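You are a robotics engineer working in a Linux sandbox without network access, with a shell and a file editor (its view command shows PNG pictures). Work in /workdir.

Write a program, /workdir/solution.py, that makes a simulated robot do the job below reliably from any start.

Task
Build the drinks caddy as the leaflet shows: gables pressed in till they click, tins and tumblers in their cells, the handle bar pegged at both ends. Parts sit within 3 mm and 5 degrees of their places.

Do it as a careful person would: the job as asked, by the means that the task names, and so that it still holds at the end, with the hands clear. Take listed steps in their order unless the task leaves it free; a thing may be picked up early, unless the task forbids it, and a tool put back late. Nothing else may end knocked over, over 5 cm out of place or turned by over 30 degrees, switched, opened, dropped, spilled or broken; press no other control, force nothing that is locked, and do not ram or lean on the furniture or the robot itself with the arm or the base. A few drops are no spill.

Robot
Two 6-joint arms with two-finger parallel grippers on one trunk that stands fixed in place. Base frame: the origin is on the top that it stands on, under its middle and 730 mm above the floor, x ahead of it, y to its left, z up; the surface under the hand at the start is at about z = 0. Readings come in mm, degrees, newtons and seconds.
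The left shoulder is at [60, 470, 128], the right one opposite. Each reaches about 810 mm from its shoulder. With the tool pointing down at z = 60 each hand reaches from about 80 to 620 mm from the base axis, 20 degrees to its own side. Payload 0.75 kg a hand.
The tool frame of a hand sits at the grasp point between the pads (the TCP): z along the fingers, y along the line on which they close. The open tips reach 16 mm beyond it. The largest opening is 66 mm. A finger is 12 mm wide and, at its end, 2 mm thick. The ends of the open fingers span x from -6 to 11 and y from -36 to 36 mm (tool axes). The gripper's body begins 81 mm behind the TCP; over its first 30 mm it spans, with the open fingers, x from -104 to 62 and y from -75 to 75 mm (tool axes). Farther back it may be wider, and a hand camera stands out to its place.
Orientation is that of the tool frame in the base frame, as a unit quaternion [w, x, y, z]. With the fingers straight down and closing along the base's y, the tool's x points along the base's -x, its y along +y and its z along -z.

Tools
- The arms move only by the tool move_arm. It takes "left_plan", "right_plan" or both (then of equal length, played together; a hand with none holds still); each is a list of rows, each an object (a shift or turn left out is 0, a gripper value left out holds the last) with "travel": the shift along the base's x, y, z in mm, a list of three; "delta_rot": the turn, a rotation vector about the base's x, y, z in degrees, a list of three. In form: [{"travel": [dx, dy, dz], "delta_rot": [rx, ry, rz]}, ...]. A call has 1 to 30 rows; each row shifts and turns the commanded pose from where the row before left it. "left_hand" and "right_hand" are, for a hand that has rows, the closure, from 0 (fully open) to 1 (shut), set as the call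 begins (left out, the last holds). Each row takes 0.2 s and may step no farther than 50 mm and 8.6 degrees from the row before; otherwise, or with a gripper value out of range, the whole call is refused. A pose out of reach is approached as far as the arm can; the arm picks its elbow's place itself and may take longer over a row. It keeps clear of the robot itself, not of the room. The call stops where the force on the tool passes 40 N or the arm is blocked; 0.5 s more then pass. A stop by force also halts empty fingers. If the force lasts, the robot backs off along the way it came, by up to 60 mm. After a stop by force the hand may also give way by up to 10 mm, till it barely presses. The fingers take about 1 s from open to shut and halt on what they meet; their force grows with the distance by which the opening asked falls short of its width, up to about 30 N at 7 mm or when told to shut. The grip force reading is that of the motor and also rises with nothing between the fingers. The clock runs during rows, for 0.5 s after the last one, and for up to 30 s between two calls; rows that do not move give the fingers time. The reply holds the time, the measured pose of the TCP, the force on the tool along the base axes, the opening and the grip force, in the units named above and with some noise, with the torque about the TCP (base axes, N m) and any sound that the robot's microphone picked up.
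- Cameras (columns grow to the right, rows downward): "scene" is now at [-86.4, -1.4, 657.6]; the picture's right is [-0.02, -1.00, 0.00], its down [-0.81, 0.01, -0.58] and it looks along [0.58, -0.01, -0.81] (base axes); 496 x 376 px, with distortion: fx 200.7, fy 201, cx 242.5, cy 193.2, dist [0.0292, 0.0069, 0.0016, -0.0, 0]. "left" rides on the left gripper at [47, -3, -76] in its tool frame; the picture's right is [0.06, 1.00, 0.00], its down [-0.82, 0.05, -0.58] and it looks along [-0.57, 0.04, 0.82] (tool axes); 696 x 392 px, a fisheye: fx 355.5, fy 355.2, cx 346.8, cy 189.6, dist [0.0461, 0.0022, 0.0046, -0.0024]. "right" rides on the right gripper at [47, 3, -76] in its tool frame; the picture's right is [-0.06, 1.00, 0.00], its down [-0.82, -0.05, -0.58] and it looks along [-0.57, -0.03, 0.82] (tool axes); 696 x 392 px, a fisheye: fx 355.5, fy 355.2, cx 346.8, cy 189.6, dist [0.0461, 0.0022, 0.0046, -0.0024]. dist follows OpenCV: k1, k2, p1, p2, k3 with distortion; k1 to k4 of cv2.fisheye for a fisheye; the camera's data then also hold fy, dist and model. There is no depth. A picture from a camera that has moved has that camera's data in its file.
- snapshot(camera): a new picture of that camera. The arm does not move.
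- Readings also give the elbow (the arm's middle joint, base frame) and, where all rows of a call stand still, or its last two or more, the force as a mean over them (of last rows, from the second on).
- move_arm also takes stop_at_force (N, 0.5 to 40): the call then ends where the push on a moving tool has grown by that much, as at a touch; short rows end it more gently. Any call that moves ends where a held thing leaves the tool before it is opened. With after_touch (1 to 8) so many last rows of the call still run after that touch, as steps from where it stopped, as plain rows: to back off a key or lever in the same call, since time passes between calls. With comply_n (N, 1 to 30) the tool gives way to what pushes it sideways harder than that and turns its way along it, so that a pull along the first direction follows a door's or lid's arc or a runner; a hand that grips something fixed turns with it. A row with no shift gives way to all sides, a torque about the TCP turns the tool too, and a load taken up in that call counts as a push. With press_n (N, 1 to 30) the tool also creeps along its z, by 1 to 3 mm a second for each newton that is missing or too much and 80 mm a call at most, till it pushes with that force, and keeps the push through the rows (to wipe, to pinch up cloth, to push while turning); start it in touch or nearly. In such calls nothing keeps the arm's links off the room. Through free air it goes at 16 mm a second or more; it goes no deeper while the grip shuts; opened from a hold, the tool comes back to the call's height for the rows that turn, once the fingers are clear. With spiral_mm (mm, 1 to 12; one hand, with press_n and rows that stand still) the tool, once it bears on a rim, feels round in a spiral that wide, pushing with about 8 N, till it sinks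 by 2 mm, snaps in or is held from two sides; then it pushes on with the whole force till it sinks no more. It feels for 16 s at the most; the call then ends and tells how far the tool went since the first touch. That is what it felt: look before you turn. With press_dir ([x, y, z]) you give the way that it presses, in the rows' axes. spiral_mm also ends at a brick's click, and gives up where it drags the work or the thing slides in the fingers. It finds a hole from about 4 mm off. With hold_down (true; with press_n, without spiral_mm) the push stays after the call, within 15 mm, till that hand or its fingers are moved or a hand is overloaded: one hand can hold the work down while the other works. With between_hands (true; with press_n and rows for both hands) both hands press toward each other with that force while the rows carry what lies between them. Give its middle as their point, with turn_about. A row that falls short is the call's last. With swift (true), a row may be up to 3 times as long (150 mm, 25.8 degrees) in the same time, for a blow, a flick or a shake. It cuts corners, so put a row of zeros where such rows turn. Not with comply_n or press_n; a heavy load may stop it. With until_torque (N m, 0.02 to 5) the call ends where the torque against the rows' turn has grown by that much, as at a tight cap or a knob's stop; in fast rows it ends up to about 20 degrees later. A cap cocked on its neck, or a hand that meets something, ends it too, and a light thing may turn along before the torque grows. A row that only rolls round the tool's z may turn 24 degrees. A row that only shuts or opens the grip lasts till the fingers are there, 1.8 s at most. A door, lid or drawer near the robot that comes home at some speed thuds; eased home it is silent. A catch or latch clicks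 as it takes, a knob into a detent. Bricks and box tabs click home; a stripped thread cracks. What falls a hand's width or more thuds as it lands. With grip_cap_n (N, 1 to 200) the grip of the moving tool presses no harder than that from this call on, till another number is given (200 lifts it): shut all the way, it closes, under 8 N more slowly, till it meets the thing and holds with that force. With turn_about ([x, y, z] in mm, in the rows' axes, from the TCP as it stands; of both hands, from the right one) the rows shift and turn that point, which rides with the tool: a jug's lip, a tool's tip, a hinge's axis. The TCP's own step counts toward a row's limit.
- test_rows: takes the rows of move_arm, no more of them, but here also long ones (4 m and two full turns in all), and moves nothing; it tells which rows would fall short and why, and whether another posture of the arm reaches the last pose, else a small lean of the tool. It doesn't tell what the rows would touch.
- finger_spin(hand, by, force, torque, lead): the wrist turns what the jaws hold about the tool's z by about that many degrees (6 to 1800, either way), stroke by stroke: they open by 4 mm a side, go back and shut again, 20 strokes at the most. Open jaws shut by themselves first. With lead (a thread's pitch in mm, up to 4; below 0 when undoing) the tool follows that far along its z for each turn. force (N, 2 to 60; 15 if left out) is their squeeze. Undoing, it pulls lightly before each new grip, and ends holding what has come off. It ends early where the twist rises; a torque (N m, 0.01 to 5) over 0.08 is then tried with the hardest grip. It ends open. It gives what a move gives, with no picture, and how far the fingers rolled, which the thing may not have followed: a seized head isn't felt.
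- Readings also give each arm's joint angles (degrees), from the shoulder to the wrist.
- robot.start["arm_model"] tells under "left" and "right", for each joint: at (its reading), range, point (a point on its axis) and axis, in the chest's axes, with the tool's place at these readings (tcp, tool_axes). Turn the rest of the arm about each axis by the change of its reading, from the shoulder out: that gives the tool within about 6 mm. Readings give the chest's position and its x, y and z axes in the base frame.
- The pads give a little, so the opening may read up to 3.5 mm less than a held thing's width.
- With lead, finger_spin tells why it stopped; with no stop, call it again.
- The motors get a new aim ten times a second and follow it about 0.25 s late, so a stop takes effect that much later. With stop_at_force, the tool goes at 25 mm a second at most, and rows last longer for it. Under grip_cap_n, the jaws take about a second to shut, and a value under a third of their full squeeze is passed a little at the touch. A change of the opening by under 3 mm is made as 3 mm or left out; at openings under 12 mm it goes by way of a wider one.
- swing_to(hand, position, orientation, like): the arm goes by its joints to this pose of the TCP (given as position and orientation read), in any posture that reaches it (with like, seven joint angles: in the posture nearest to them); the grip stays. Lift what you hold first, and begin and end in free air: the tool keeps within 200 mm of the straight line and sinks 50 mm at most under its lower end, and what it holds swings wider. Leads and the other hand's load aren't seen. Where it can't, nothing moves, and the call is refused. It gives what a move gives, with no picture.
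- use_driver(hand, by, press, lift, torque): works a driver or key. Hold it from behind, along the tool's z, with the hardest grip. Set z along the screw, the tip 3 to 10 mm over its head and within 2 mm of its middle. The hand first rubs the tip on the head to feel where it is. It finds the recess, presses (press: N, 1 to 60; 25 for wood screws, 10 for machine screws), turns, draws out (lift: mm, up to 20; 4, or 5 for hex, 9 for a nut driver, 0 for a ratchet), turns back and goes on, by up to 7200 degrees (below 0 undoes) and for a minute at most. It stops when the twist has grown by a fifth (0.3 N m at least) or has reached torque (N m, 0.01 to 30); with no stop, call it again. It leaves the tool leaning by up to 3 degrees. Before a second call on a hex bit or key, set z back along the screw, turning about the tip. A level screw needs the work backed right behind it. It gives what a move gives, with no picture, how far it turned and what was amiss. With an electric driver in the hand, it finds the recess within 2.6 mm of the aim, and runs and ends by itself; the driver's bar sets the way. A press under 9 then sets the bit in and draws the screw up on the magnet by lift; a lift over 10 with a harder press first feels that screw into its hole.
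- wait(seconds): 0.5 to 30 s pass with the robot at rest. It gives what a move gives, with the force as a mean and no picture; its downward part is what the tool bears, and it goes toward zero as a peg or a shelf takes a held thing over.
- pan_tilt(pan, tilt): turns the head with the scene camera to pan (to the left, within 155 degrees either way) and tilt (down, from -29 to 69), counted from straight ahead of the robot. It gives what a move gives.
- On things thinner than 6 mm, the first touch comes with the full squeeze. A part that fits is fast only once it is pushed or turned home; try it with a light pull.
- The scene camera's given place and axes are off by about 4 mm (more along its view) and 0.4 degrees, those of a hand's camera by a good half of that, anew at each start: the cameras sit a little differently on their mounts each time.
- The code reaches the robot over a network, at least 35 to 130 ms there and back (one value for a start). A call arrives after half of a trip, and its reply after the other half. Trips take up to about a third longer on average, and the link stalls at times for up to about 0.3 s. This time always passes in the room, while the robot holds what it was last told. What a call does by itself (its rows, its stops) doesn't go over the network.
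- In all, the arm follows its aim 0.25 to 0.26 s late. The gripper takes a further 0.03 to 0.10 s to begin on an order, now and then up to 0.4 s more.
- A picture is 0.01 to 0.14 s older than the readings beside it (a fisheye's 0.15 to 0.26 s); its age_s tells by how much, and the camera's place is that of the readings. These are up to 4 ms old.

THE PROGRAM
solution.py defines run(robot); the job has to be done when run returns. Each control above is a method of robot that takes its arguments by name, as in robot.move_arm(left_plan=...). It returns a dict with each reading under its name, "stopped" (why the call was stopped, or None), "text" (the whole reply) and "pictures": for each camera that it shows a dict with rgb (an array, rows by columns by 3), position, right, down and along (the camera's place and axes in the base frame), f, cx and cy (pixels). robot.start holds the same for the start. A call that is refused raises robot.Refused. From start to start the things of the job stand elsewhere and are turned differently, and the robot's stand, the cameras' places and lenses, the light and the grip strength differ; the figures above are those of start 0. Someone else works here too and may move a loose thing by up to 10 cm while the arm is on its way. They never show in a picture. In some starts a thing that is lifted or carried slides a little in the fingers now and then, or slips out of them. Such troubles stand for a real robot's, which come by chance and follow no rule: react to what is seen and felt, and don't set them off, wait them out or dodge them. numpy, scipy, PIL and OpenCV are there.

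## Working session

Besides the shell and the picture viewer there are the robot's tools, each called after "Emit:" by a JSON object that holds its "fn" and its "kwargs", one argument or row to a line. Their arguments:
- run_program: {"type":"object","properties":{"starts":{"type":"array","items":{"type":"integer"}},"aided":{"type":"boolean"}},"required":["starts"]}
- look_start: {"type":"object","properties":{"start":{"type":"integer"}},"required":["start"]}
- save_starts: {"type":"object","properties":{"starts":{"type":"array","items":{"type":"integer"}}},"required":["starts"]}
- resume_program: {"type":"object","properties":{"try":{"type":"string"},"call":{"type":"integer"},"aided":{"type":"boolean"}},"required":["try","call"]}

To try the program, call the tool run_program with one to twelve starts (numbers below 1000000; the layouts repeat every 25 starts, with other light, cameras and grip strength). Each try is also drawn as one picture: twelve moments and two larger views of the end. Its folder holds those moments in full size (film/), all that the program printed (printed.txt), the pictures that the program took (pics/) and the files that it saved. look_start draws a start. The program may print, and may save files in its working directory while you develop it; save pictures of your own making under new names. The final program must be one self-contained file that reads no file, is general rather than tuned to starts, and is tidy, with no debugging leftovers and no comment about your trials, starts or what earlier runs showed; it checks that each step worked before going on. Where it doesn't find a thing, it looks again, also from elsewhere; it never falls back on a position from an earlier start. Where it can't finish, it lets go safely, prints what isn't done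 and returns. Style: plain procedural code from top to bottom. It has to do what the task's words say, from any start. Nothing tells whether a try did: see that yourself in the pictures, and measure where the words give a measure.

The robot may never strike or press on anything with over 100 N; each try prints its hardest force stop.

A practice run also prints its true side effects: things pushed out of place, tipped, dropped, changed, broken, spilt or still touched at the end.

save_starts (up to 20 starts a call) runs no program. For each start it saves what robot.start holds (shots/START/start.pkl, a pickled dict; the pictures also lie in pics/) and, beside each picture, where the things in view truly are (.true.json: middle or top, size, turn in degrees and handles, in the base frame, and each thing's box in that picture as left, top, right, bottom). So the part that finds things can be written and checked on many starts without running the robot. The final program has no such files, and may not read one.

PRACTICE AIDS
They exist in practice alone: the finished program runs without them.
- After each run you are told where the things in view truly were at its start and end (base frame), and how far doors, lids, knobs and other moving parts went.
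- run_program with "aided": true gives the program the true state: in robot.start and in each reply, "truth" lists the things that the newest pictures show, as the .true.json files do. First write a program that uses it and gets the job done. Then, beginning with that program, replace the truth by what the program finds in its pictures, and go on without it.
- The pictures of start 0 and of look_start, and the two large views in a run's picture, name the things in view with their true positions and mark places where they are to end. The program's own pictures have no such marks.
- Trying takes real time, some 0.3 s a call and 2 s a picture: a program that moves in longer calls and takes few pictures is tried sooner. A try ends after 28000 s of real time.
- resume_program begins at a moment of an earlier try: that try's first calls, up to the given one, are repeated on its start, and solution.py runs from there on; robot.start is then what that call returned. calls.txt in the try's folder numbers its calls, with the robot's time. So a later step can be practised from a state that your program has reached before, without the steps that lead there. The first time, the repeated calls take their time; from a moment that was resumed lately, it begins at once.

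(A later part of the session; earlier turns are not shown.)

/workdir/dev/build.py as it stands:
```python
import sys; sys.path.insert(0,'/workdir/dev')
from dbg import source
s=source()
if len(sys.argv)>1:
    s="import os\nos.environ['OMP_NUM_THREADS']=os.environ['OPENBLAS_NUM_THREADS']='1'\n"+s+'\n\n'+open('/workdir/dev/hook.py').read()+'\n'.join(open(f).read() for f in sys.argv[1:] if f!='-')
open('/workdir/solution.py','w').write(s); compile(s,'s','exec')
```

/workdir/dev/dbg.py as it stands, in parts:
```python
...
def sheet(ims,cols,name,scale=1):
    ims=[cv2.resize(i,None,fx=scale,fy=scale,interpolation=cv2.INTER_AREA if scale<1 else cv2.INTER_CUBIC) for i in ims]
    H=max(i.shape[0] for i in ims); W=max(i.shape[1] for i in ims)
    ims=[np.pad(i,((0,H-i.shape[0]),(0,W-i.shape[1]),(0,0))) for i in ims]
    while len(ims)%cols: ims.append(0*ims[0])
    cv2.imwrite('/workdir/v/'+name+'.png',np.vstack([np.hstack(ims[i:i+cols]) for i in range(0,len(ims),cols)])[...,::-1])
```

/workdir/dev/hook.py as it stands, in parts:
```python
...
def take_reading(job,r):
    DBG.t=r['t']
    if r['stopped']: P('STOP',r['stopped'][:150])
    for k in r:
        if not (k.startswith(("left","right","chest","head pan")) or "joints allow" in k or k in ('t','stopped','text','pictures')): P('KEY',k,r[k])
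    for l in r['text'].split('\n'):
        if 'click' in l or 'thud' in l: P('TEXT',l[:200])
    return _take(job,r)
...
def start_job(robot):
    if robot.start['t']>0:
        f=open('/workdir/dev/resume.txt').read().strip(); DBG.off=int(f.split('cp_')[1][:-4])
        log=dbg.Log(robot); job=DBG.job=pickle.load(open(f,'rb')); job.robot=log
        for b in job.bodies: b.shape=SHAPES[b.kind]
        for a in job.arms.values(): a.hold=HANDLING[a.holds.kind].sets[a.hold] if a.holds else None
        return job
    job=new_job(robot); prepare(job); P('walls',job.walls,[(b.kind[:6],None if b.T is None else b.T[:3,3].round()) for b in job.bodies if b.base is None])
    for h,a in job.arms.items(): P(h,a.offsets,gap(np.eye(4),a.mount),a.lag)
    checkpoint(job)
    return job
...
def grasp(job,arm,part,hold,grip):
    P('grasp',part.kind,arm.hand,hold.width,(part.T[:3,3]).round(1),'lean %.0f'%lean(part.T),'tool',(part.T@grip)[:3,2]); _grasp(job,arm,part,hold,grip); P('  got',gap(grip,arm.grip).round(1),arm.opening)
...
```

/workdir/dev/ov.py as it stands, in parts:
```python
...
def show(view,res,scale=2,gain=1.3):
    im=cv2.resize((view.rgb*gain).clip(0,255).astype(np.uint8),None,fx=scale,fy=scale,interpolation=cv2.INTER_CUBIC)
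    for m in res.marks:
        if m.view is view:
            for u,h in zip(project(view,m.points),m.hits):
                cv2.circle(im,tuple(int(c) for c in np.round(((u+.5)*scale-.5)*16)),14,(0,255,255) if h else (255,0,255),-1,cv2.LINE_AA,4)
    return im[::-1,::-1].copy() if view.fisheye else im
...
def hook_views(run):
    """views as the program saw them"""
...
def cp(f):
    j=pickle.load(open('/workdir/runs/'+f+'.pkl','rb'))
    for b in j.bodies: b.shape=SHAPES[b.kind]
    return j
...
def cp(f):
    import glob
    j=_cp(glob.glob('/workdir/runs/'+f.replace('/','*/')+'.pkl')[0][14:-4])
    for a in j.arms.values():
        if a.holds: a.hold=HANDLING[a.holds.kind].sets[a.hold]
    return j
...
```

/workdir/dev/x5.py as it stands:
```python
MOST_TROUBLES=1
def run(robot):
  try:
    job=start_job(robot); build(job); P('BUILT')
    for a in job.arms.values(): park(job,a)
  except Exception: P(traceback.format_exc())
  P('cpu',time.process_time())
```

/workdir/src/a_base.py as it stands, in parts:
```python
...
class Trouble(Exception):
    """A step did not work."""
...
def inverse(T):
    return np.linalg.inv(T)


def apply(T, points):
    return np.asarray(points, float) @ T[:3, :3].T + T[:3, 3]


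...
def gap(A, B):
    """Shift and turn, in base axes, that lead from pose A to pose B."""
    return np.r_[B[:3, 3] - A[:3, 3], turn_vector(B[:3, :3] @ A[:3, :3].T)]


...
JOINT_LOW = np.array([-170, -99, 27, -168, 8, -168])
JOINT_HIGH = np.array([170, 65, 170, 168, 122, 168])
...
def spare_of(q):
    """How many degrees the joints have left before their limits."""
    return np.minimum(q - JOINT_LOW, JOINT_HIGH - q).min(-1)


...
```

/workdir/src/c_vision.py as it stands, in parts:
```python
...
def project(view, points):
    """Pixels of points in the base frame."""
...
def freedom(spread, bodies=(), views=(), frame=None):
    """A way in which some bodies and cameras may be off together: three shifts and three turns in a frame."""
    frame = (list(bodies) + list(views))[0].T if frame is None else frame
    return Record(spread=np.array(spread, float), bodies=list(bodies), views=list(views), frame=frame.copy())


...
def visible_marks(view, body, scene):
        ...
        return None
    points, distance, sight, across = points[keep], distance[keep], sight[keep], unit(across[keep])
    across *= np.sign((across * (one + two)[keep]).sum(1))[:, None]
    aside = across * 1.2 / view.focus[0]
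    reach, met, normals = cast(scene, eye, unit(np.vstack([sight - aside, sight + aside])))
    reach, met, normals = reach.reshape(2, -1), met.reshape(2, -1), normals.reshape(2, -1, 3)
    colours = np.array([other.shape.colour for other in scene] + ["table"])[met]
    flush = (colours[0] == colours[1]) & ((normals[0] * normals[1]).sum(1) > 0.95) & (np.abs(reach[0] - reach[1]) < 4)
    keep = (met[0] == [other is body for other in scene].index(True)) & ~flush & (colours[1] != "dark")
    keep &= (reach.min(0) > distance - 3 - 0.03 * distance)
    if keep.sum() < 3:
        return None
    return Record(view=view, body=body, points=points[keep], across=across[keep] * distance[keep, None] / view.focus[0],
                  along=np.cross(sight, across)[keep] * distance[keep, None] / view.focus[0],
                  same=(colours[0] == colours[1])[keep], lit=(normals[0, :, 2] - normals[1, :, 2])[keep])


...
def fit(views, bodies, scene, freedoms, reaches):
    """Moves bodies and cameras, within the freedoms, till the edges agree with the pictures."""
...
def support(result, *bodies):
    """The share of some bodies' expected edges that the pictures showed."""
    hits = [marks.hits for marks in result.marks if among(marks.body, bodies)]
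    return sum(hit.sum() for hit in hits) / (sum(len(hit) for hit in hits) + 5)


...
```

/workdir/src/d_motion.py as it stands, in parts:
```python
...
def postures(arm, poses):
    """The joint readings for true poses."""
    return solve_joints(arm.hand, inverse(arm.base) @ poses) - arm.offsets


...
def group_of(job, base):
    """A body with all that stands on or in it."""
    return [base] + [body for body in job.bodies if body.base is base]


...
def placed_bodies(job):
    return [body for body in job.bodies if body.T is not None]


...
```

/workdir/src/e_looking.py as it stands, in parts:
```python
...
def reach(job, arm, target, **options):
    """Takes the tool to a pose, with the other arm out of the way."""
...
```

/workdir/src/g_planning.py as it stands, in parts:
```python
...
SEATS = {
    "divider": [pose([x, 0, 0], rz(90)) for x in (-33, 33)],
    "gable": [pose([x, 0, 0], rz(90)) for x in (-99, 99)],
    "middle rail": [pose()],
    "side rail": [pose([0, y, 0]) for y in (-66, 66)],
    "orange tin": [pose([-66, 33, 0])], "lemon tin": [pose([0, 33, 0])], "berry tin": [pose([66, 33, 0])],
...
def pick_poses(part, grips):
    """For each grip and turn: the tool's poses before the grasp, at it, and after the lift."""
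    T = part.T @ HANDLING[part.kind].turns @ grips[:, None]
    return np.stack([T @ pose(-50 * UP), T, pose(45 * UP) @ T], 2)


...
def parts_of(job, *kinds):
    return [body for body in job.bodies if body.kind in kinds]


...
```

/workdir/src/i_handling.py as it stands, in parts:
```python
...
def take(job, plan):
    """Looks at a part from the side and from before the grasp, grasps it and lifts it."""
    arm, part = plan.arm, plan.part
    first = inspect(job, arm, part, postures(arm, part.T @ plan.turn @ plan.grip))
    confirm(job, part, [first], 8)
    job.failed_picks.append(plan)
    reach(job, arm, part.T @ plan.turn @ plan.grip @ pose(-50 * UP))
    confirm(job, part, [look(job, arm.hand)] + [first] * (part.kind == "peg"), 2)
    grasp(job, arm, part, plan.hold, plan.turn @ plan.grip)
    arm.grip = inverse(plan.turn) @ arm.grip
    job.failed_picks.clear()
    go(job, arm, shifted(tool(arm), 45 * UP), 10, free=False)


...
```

```bash
cd /workdir && ./lg 032 "====" 130 | grep -v -E "checkpoint|^ |KEY truth" | cut -c1-170
```

```text
[0 0] ==== peg
[3 1108] fit 1 confirm pe:58 all:58 err 0.8 firm 0.48
[5 1111] fit 2 confirm pe:52 all:52 err 0.5 firm 0.41
[5 1111] grasp peg left 16 [279 -199.9 41.9] lean 4 tool [-0.28 -0.7 -0.66]
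[10 1119] got [-0.2 0.2 0.3 0 0 0 ] 13.7
[10 1119] TROUBLE peg a pose is out of the left arm's reach ['take', 'go', 'line']
[10 1119] ==== peg
[14 1128] fit 3 measure_hold pe:43 all:75 err 1.7 firm 0.24
[14 1128] held moved [-0.3 -0.3 1.1 -0.2 -3.9 0 ] floor [-0.9 -0.9 -0.6] TRUE handle peg [274.0, 130.0, 189.0] tilt 3 believed [273.2 129.9 188.8]
[15 1133] at 42 [0.9 0.5 41.4 -0.1 0.4 -0.1] [0.7 -1.4 3.4]
[16 1134] at 34 [0.2 -0.9 34.3 -0.3 -0.3 0 ] [1.2 -0.6 3.3]
[18 1134] fit 4 measure_hold pe:46 all:74 err 1.3 firm 0.19
[18 1134] held moved [1 0 -2 -0 1.3 -0 ] floor [0.6 -0.2 -0.3] TRUE handle peg [270.0, 127.0, 180.0] tilt 1 believed [270.2 126.7 182.6]
[19 1139] at 30.5 [0.8 -1.8 29.6 -0.4 -0.2 -0 ] [-4.9 5.1 0.5]
[20 1140] at 28 [0.9 -1 29.6 -0.2 -0.2 0.1] [-2.1 2.5 6.5]
[21 1141] at 31 [-0 -0 29.8 0 0.1 0 ] [-7.3 4.8 -3.2]
[22 1142] at 28 [0.1 0.6 28.5 0.1 0.1 0.2] [0.1 -0.8 4.6]
[23 1144] at 20 [-0.5 -0.1 20 0 0.1 0.1] [1 1 3.5]
[24 1146] at -1.5 [0.3 0.4 3.5 0.5 -0.6 0.2] [0.9 2 8.3]
[26 1146] fit 5 measure_hold pe:28 all:73 err 2.1 firm 0.16
[26 1146] held moved [-0.6 0.1 -0.6 0.2 -3.6 -0 ] floor [-0 0.4 0.1] TRUE handle peg [271.0, 125.0, 148.0] tilt 0 believed [271.8 126.3 149.9]
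[27 1152] at 5 [-0.9 -0.2 4.6 0.2 0 0.1] [1.5 -1.7 3.3]
[28 1153] at -1.5 [0.4 0.2 3.7 0.5 -0.7 0.3] [1.5 2.2 10.3]
[29 1156] bear [-0 -0 -5] [1.1 0.4 3.6 0.7 -1 0.3] [2.9 0.8 10.8]
[30 1159] bear [-0 -0 -10] [2 0.8 3.2 0.7 -1.4 0.5] [-2.4 1.2 14.5]
[31 1161] bear [0 0 0] [2.7 1.1 3.5 0.8 -1.7 0.4] [-1.3 2.8 5.1]
[33 1161] fit 6 measure_hold pe:39 all:75 err 1.1 firm 0.22
[33 1161] held moved [-0.9 0.1 1 0.3 -2.4 -0 ] floor [-0.2 -0.6 0.4] TRUE handle peg [271.0, 123.0, 148.0] tilt 1 believed [270.8 123.7 148.7]
[34 1166] at 5 [-0.1 0.3 3.7 0.1 -0.1 -0 ] [-7.8 3.9 -1.5]
[35 1167] at -1.5 [0.4 1.9 2 0.2 -0.9 0.5] [3.7 1.4 10.5]
[36 1170] bear [-0 -0 -5] [0.8 2.2 2 0.2 -1.1 0.7] [3.4 0.9 11.7]
[37 1172] bear [-0 -0 -10] [1.3 2.4 1.8 0.3 -1.5 0.8] [-0.7 0.1 16.9]
[38 1175] bear [0 0 0] [1.7 2.5 1.8 0.2 -1.6 0.9] [-2.9 2.9 5.4]
[40 1175] fit 7 measure_hold pe:33 all:76 err 1.1 firm 0.13
[40 1175] held moved [-2.8 -0.2 -0.3 -0.3 -0.8 0 ] floor [0.6 -0.3 -0.1] TRUE handle peg [272.0, 123.0, 148.0] tilt 2 believed [271.3 120.7 148.9]
[41 1180] at 5 [1.3 1.1 4.2 0.1 -0.2 0.1] [-6.7 3.4 -1.4]
[42 1181] at -1.5 [0.7 1.9 2 0.4 -0.4 0.1] [2.8 -0.3 9.3]
[43 1184] bear [-0 -0 -5] [1 2.1 2 0.4 -0.7 0.2] [-1.3 3 12.8]
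[44 1186] bear [-0 -0 -10] [1.4 2 1.8 0.4 -0.8 0.3] [1.1 0.2 18.2]
[45 1189] bear [0 0 0] [1.6 2.1 2 0.3 -1 0.4] [-5.8 4 5.1]
[47 1189] fit 8 measure_hold pe:31 all:77 err 1.3 firm 0.14
[47 1189] held moved [0.7 -0.1 -0.3 0 -0.1 -0 ] floor [0.1 0.7 0.1] TRUE handle peg [274.0, 126.0, 148.0] tilt 0 believed [272.8 123.7 149 ]
[48 1193] at 5 [1.8 0.9 3.8 0.2 -0.3 -0.1] [-0.1 -0.7 -5.3]
[49 1196] at 46 [0.4 0.5 44.3 0.1 -0.3 0 ] [-1 0.1 -5.1]
[49 1196] TROUBLE peg the peg does not go home ['set_in', 'bring_home']
[49 1196] Traceback (most recent call last):
<run_path>.Trouble: the peg does not go home

[49 1196] cpu 23.50095153
```

```bash
cd /workdir && export OMP_NUM_THREADS=1 OPENBLAS_NUM_THREADS=1 && cat > dev/t7.py <<'E'
import sys; sys.path.insert(0,'/workdir/dev')
from ov import *
V=hook_views('/workdir/runs/031_start40'); ims=[]
job=cp('031/cp_574') if 0 else cp('029/cp_567')
vs=[v for v in V if v.call in (24,25)]
for b,(k,T) in zip(job.bodies,vs[0].k['bodies']): b.T=T
peg=parts_of(job,'peg')[1]; bar=parts_of(job,'bar')[0]
print('floor',job.floor.T[:3,3],'peg',apply(inverse(job.floor.T),peg.T[:3,3]),'bar',apply(inverse(job.floor.T),bar.T[:3,3]))
T0=[b.T for b in job.bodies]
for v in vs:
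    for b,T in zip(job.bodies,T0): b.T=T
    grp=group_of(job,job.floor); E=v.T.copy()
    r=fit([v],grp,placed_bodies(job),[freedom([3,3,3,.5,.5,.5],views=[v],frame=job.floor.T)],(10,4,3))
    print(v.camera,'cam',apply(inverse(job.floor.T),v.T[:3,3]),'moved',gap(E,v.T),support(r,*grp),sum(len(m.hits) for m in r.marks))
    im=show(v,r,3,1.3)[::-1,::-1].copy()
    for P_,c in ((apply(bar.T,[[111+3.4*math.cos(a),3.4*math.sin(a),8] for a in np.arange(0,6.3,.4)]),(255,255,0)),(apply(peg.T,[[0,0,-26],[0,0,0],[0,0,26]]),(255,0,0))):
        for u in project(v,P_): cv2.circle(im,tuple(((u+.5)*3-.5).round().astype(int)),2,c,-1)
    ims.append(im[::-1,::-1][150:1050,600:1500])
sheet(ims,2,'z',0.75)
E
python dev/t7.py
```

```text
floor [215.13  28.09  14.07] peg [116.07   1.12 164.9 ] bar [  4.17   0.25 127.73]
left cam [144.     7.31 272.59] moved [-0.27  0.12 -0.01 -0.05  0.01  0.02] 0.860655737704918 239
right cam [   8.82 -103.5   260.76] moved [-0.   -0.12  1.04 -0.09  0.21  0.  ] 0.8392857142857143 107
```

View /workdir/v/z.png

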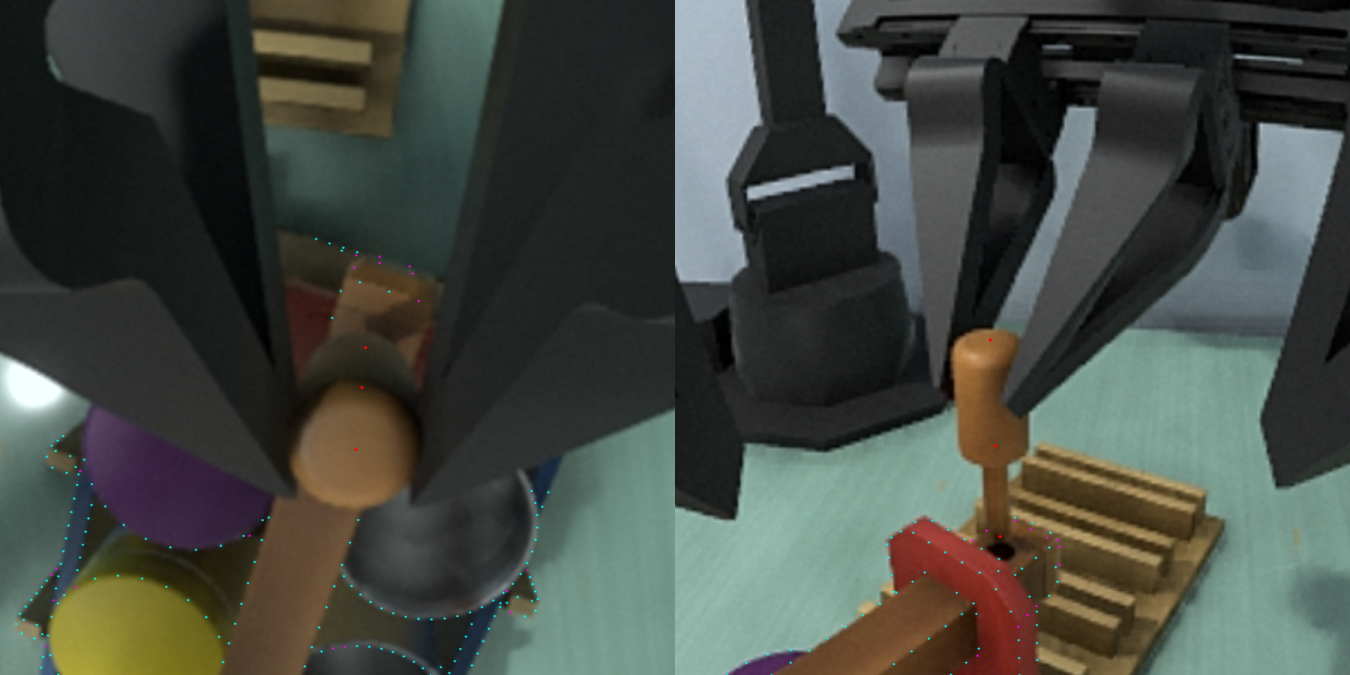

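```bash
cd /workdir && python - <<'E'
import sys; sys.path.insert(0,'/workdir/dev'); from ed import *
sub('c','''& ~flush & (colours[1] != "dark")
    keep &= (reach.min(0) > distance - 3 - 0.03 * distance)''','''& ~flush
    keep &= (reach.min(0) > distance - 3 - 0.03 * distance) & ((colours[1] != "dark") | (reach[1] > distance + 5))''')
sub('a','''    """How many degrees the joints have left before their limits."""
    return np.minimum(q - JOINT_LOW, JOINT_HIGH - q).min(-1)''','''    """How many degrees the joints have left before their limits; those of an outstretched elbow count for less."""
    return np.minimum((q - JOINT_LOW) * [1, 1, 0.6, 1, 1, 1], JOINT_HIGH - q).min(-1)''')
sub('i','''    grasp(job, arm, part, plan.hold, plan.turn @ plan.grip)
''','''    if spare_of(postures(arm, pick_poses(part, (plan.turn @ plan.grip)[None])[0, 0])).min() < 1.5:
        raise Trouble(f"the {part.kind} is out of reach with this grip")
    grasp(job, arm, part, plan.hold, plan.turn @ plan.grip)
''')
s=open('/workdir/dev/hook.py').read()
s=s.replace("job.robot=log\n","job.robot=log; job.seats['peg']=SEATS['peg']\n").replace("k in ('t','stopped','text','pictures')","k in ('t','stopped','text','pictures','truth')")
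open('/workdir/dev/hook.py','w').write(s)
E
sed -i 's/^MOST_TROUBLES=1/MOST_TROUBLES=3/' dev/x5.py; python dev/build.py dev/x5.py
```

```text
(no output)
```

Emit:
{"fn": "resume_program", "kwargs": {
  "try": "029_start40",
  "call": 567
}}

```text
start 40: the program ran to its end; ended at 1275 s after 89 calls; force stops 0; side effects: none; picture: runs/033_start40/film.png
truly, at the start (base frame, mm): caddy floor middle [224.0, 25.0, 6.0], turned -4.0 degrees; divider middle [252.0, 248.0, 41.0], turned -110.0 degrees; side rail middle [152.0, -266.0, 35.0], turned -74.0 degrees; handle peg middle [278.0, -199.0, 40.0], turned 106.0 degrees; divider middle [237.0, 205.0, 41.0], turned -110.0 degrees; side rail middle [195.0, -254.0, 35.0], turned -74.0 degrees; handle peg middle [295.0, -257.0, 40.0], turned 106.0 degrees; middle rail middle [239.0, -241.0, 35.0], turned -74.0 degrees; handle bar middle [485.0, 25.0, 8.0], turned -86.0 degrees; orange powder tin middle [496.0, 292.0, 44.0], turned 3.0 degrees; steel tumbler middle [408.0, -73.0, 42.0], turned -168.0 degrees; lemon powder tin middle [404.0, 159.0, 44.0], turned 118.0 degrees; steel tumbler middle [435.0, -210.0, 42.0], turned -94.0 degrees; berry powder tin middle [453.0, 408.0, 44.0], turned -135.0 degrees; steel tumbler middle [567.0, -328.0, 42.0], turned -70.0 degrees; gable middle [283.0, 332.0, 89.0], turned -110.0 degrees
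truly, at the end (base frame, mm): caddy floor middle [213.0, 24.0, 6.0], turned 59.0 degrees; divider middle [230.0, 53.0, 32.0], turned 59.0 degrees; side rail middle [156.0, 58.0, 37.0], turned -121.0 degrees; handle peg middle [156.0, -71.0, 148.0], turned 16.0 degrees; divider middle [196.0, -4.0, 32.0], turned -121.0 degrees; side rail middle [270.0, -10.0, 37.0], turned -121.0 degrees; handle peg middle [270.0, 120.0, 148.0], turned 104.0 degrees; middle rail middle [214.0, 24.0, 37.0], turned -121.0 degrees; handle bar middle [213.0, 24.0, 140.0], turned -121.0 degrees; orange powder tin middle [151.0, -18.0, 56.0], turned -49.0 degrees; steel tumbler middle [208.0, -50.0, 54.0], turned -160.0 degrees; lemon powder tin middle [186.0, 41.0, 56.0], turned 96.0 degrees; steel tumbler middle [242.0, 8.0, 54.0], turned -65.0 degrees; berry powder tin middle [217.0, 97.0, 56.0], turned -163.0 degrees; steel tumbler middle [274.0, 63.0, 54.0], turned 41.0 degrees; gable middle [264.0, 110.0, 80.0], turned -121.0 degrees
Trying again: the peg has slid in the fingers.
```

```bash
cd /workdir && ./lg 033 "====" 130 | grep -v -E "checkpoint|^ |KEY truth" | cut -c1-170
```

```text
[0 0] ==== peg
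[2 1106] fit 1 confirm pe:85 all:85 err 1.6 firm 0.85
[4 1108] fit 2 confirm pe:91 all:91 err 1.0 firm 0.89
[4 1108] grasp peg right 16 [297.7 -255.9 41.2] lean 1 tool [0.66 -0.3 -0.69]
[9 1116] got [0.1 0.3 -0.8 -0.1 0 -0 ] 14.0
[15 1134] fit 3 measure_hold pe:46 all:72 err 1.4 firm 0.11
[15 1134] held moved [-5.2 0.1 0.4 0 -7.1 0 ] floor [-0 -0.3 -0.1] 
[15 1134] TROUBLE peg the peg has slid in the fingers ['set_in', 'arrive']
[15 1134] ==== peg
[19 1144] fit 4 measure_hold pe:38 all:67 err 1.4 firm 0.09
[19 1144] held moved [-0.1 -0 0.1 0.1 0.1 0 ] floor [1.6 -0.7 0.1] 
[20 1149] at 42 [-0.2 0.7 45.4 0.3 -0.2 0.1] [-0.2 2.6 3.5]
[21 1151] at 34 [0.4 -0.1 35.7 0.1 -0.2 0.1] [-0.4 1.7 3.8]
[23 1151] fit 5 measure_hold pe:41 all:67 err 1.5 firm 0.10
[23 1151] held moved [0.2 -0 -0.1 0.1 0.1 0 ] floor [-0.2 0.5 -0.6] 
[24 1156] at 30.5 [-0.6 -0.5 30.7 -0 0.1 -0.1] [-0.4 2.6 3.6]
[25 1158] at 28 [-0 -0.4 27.6 0 0.2 -0.1] [-0.6 0.1 3.7]
[26 1159] at 20 [-0.5 -1 19.6 0 0.2 -0.3] [0.7 2.7 3.6]
[27 1162] at -1.5 [1 0.2 5.1 -0.1 -0.5 0.1] [-0.6 2 8.3]
[29 1162] fit 6 measure_hold pe:30 all:68 err 1.6 firm 0.17
[29 1162] held moved [2.9 -0 -2 -0.1 -0.4 -0 ] floor [-0.6 -0 0.2] 
[30 1167] at 5 [-1.2 -0.5 5.2 -0.1 0.4 -0.1] [-2.4 -9 -0.2]
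[31 1168] at -1.5 [0.2 0 2.5 -0 -0.4 -0.1] [-0.2 4.3 4.1]
[32 1171] bear [-0 -0 -5] [0.3 -0 0.5 -0.2 -0.5 -0 ] [0.2 -0.9 9.2]
[33 1174] bear [-0 -0 -10] [0.2 -0.2 0.3 -0.1 -0.6 -0.2] [-0.3 -1.7 13.5]
[34 1176] bear [0 0 0] [0.2 -0.1 0.3 -0.2 -0.6 -0.4] [-1.6 -4.9 3.5]
[36 1176] fit 7 measure_hold pe:20 all:67 err 1.7 firm 0.03
[36 1176] held moved [-4.8 -0 0.1 -0 -7.4 -0 ] floor [-0.5 0.1 -0 ] 
[37 1182] at 5 [0.4 -0.9 0.7 -0.4 0.6 0 ] [4.1 17.3 -1.8]
[38 1183] at -1.5 [0.6 -0.9 0.7 -0.3 0.1 0.1] [3.9 15.6 0 ]
[40 1183] fit 8 measure_hold pe:32 all:70 err 2.2 firm 0.07
[40 1183] held moved [3.2 0.1 -0.9 0.1 0 0 ] floor [-0.3 -0.9 0.2] 
[44 1192] fit 9 confirm all:83 err 0.7 firm 0.68
[44 1192] after [216 27 59]
[44 1192] ==== peg
[47 1200] fit 10 confirm pe:80 all:80 err 0.6 firm 0.80
[49 1203] fit 11 confirm pe:79 all:79 err 0.5 firm 0.42
[49 1203] grasp peg right 16 [278.6 -196.8 38.6] lean 2 tool [-0.18 0.13 -0.97]
[54 1210] got [-0.2 -0.1 -0.1 0.1 -0.2 -0 ] 14.0
[59 1222] fit 12 measure_hold pe:80 all:84 err 1.4 firm 0.46
[59 1222] held moved [3 -0.1 -3.3 -0 0.7 -0 ] floor [-1.5 -2.3 0.5] 
[60 1224] at 42 [-1.4 0.7 41.7 -0.1 0.1 -0.1] [-0.4 1.1 4.2]
[61 1225] at 34 [-0.2 0.3 33.4 -0 0 -0.1] [-0.5 1.4 4.2]
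[63 1225] fit 13 measure_hold pe:67 all:81 err 1.5 firm 0.38
[63 1225] held moved [0.1 0.1 -0.2 -0.1 0.2 -0 ] floor [0.1 0.3 0.3] 
[64 1227] at 30.5 [0.4 -0.4 30.6 0 -0.1 -0.1] [-0.2 1.6 4 ]
[65 1228] at 28 [0.2 -0.5 28.1 0.1 -0.1 -0.1] [0.5 1 4.9]
[66 1230] at 20 [-0.1 -0.4 20.6 0 -0 -0 ] [0.5 -0.9 3 ]
[67 1232] at -1.5 [-0.4 -0.1 -0 0.2 -0.1 0 ] [0.1 2 3.9]
[69 1232] fit 14 measure_hold pe:61 all:81 err 1.4 firm 0.13
[69 1232] held moved [-3.8 0.1 2.5 -0.2 -7.6 0 ] floor [-0.4 -0.1 0.4] 
[70 1238] at 5 [-0.6 -0 2.3 0 0.7 -0.3] [2 10.9 -0.8]
[71 1239] at -1.5 [-0.3 0.2 1.3 0.2 -0 -0.1] [1.5 8.2 4.2]
[72 1242] bear [-0 -0 -5] [-1.4 -0.4 -0.3 0.2 -0.1 -0.3] [1.8 6.8 2 ]
[73 1244] bear [-0 -0 -10] [-1.9 -0.6 -0.7 0.5 -0 -0.3] [1.2 8.1 4.3]
[74 1247] bear [0 0 0] [-1.8 -0.6 -0.6 0.7 -0 -0.4] [2.9 11.1 1.1]
[76 1247] fit 15 measure_hold pe:62 all:80 err 0.9 firm 0.48
[76 1247] held moved [0.4 0 -0.8 -0 0.1 0 ] floor [-0.1 -0.2 -0.2] 
[77 1249] at 5 [-0.4 -0.2 4.2 0.3 0 -0.2] [-0.6 -7.3 -3.6]
[78 1251] at -1.5 [0.4 0.5 -1.2 0.4 -0.1 -0.1] [0.9 2 4.4]
[80 1251] fit 16 measure_hold pe:60 all:83 err 1.1 firm 0.51
[80 1251] held moved [-1.4 0 0.4 -0.1 -3.1 0 ] floor [-0.2 -0.5 -0.3] 
[83 1256] fit 17 confirm all:85 err 1.4 firm 0.56
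[83 1256] after [215 24 60]
[88 1269] fit 18 confirm all:76 err 1.3 firm 0.66
[88 1269] seats [('peg', [0.3, 0.4, 0.6]), ('peg', [-0.2, -0.3, 0.0])]
[88 1269] BUILT
[89 1275] cpu 35.678031965
```

```bash
cd /workdir && ls && wc -l src/*.py && cat dev/x5.py && cat dev/build.py && cat lg
```

```text
bak
dev
lg
pics
runs
shots
solution.py
src
start0
tab.py
v
   168 src/a_base.py
   159 src/b_shapes.py
   376 src/c_vision.py
   365 src/d_motion.py
   183 src/e_looking.py
    87 src/f_finding.py
   377 src/g_planning.py
   230 src/h_measuring.py
   223 src/i_handling.py
   153 src/k_job.py
  2321 total
MOST_TROUBLES=3
def run(robot):
  try:
    job=start_job(robot); build(job); P('BUILT')
    for a in job.arms.values(): park(job,a)
  except Exception: P(traceback.format_exc())
  P('cpu',time.process_time())
import sys; sys.path.insert(0,'/workdir/dev')
from dbg import source
s=source()
if len(sys.argv)>1:
    s="import os\nos.environ['OMP_NUM_THREADS']=os.environ['OPENBLAS_NUM_THREADS']='1'\n"+s+'\n\n'+open('/workdir/dev/hook.py').read()+'\n'.join(open(f).read() for f in sys.argv[1:] if f!='-')
open('/workdir/solution.py','w').write(s); compile(s,'s','exec')
#!/bin/bash
# lg RUN pattern-start [lines]
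f=$(ls -d /workdir/runs/$1*|head -1)/log.txt
grep -v -E "joints allow|^ +[~^]+$" $f | sed -n "/$2/,\$p" | sed -e 's/  */ /g' -e 's/\.\([] ]\)/\1/g' -e 's/\[ /[/g' -e 's/array//g' | cut -c1-170 | head -n ${3:-30}
```

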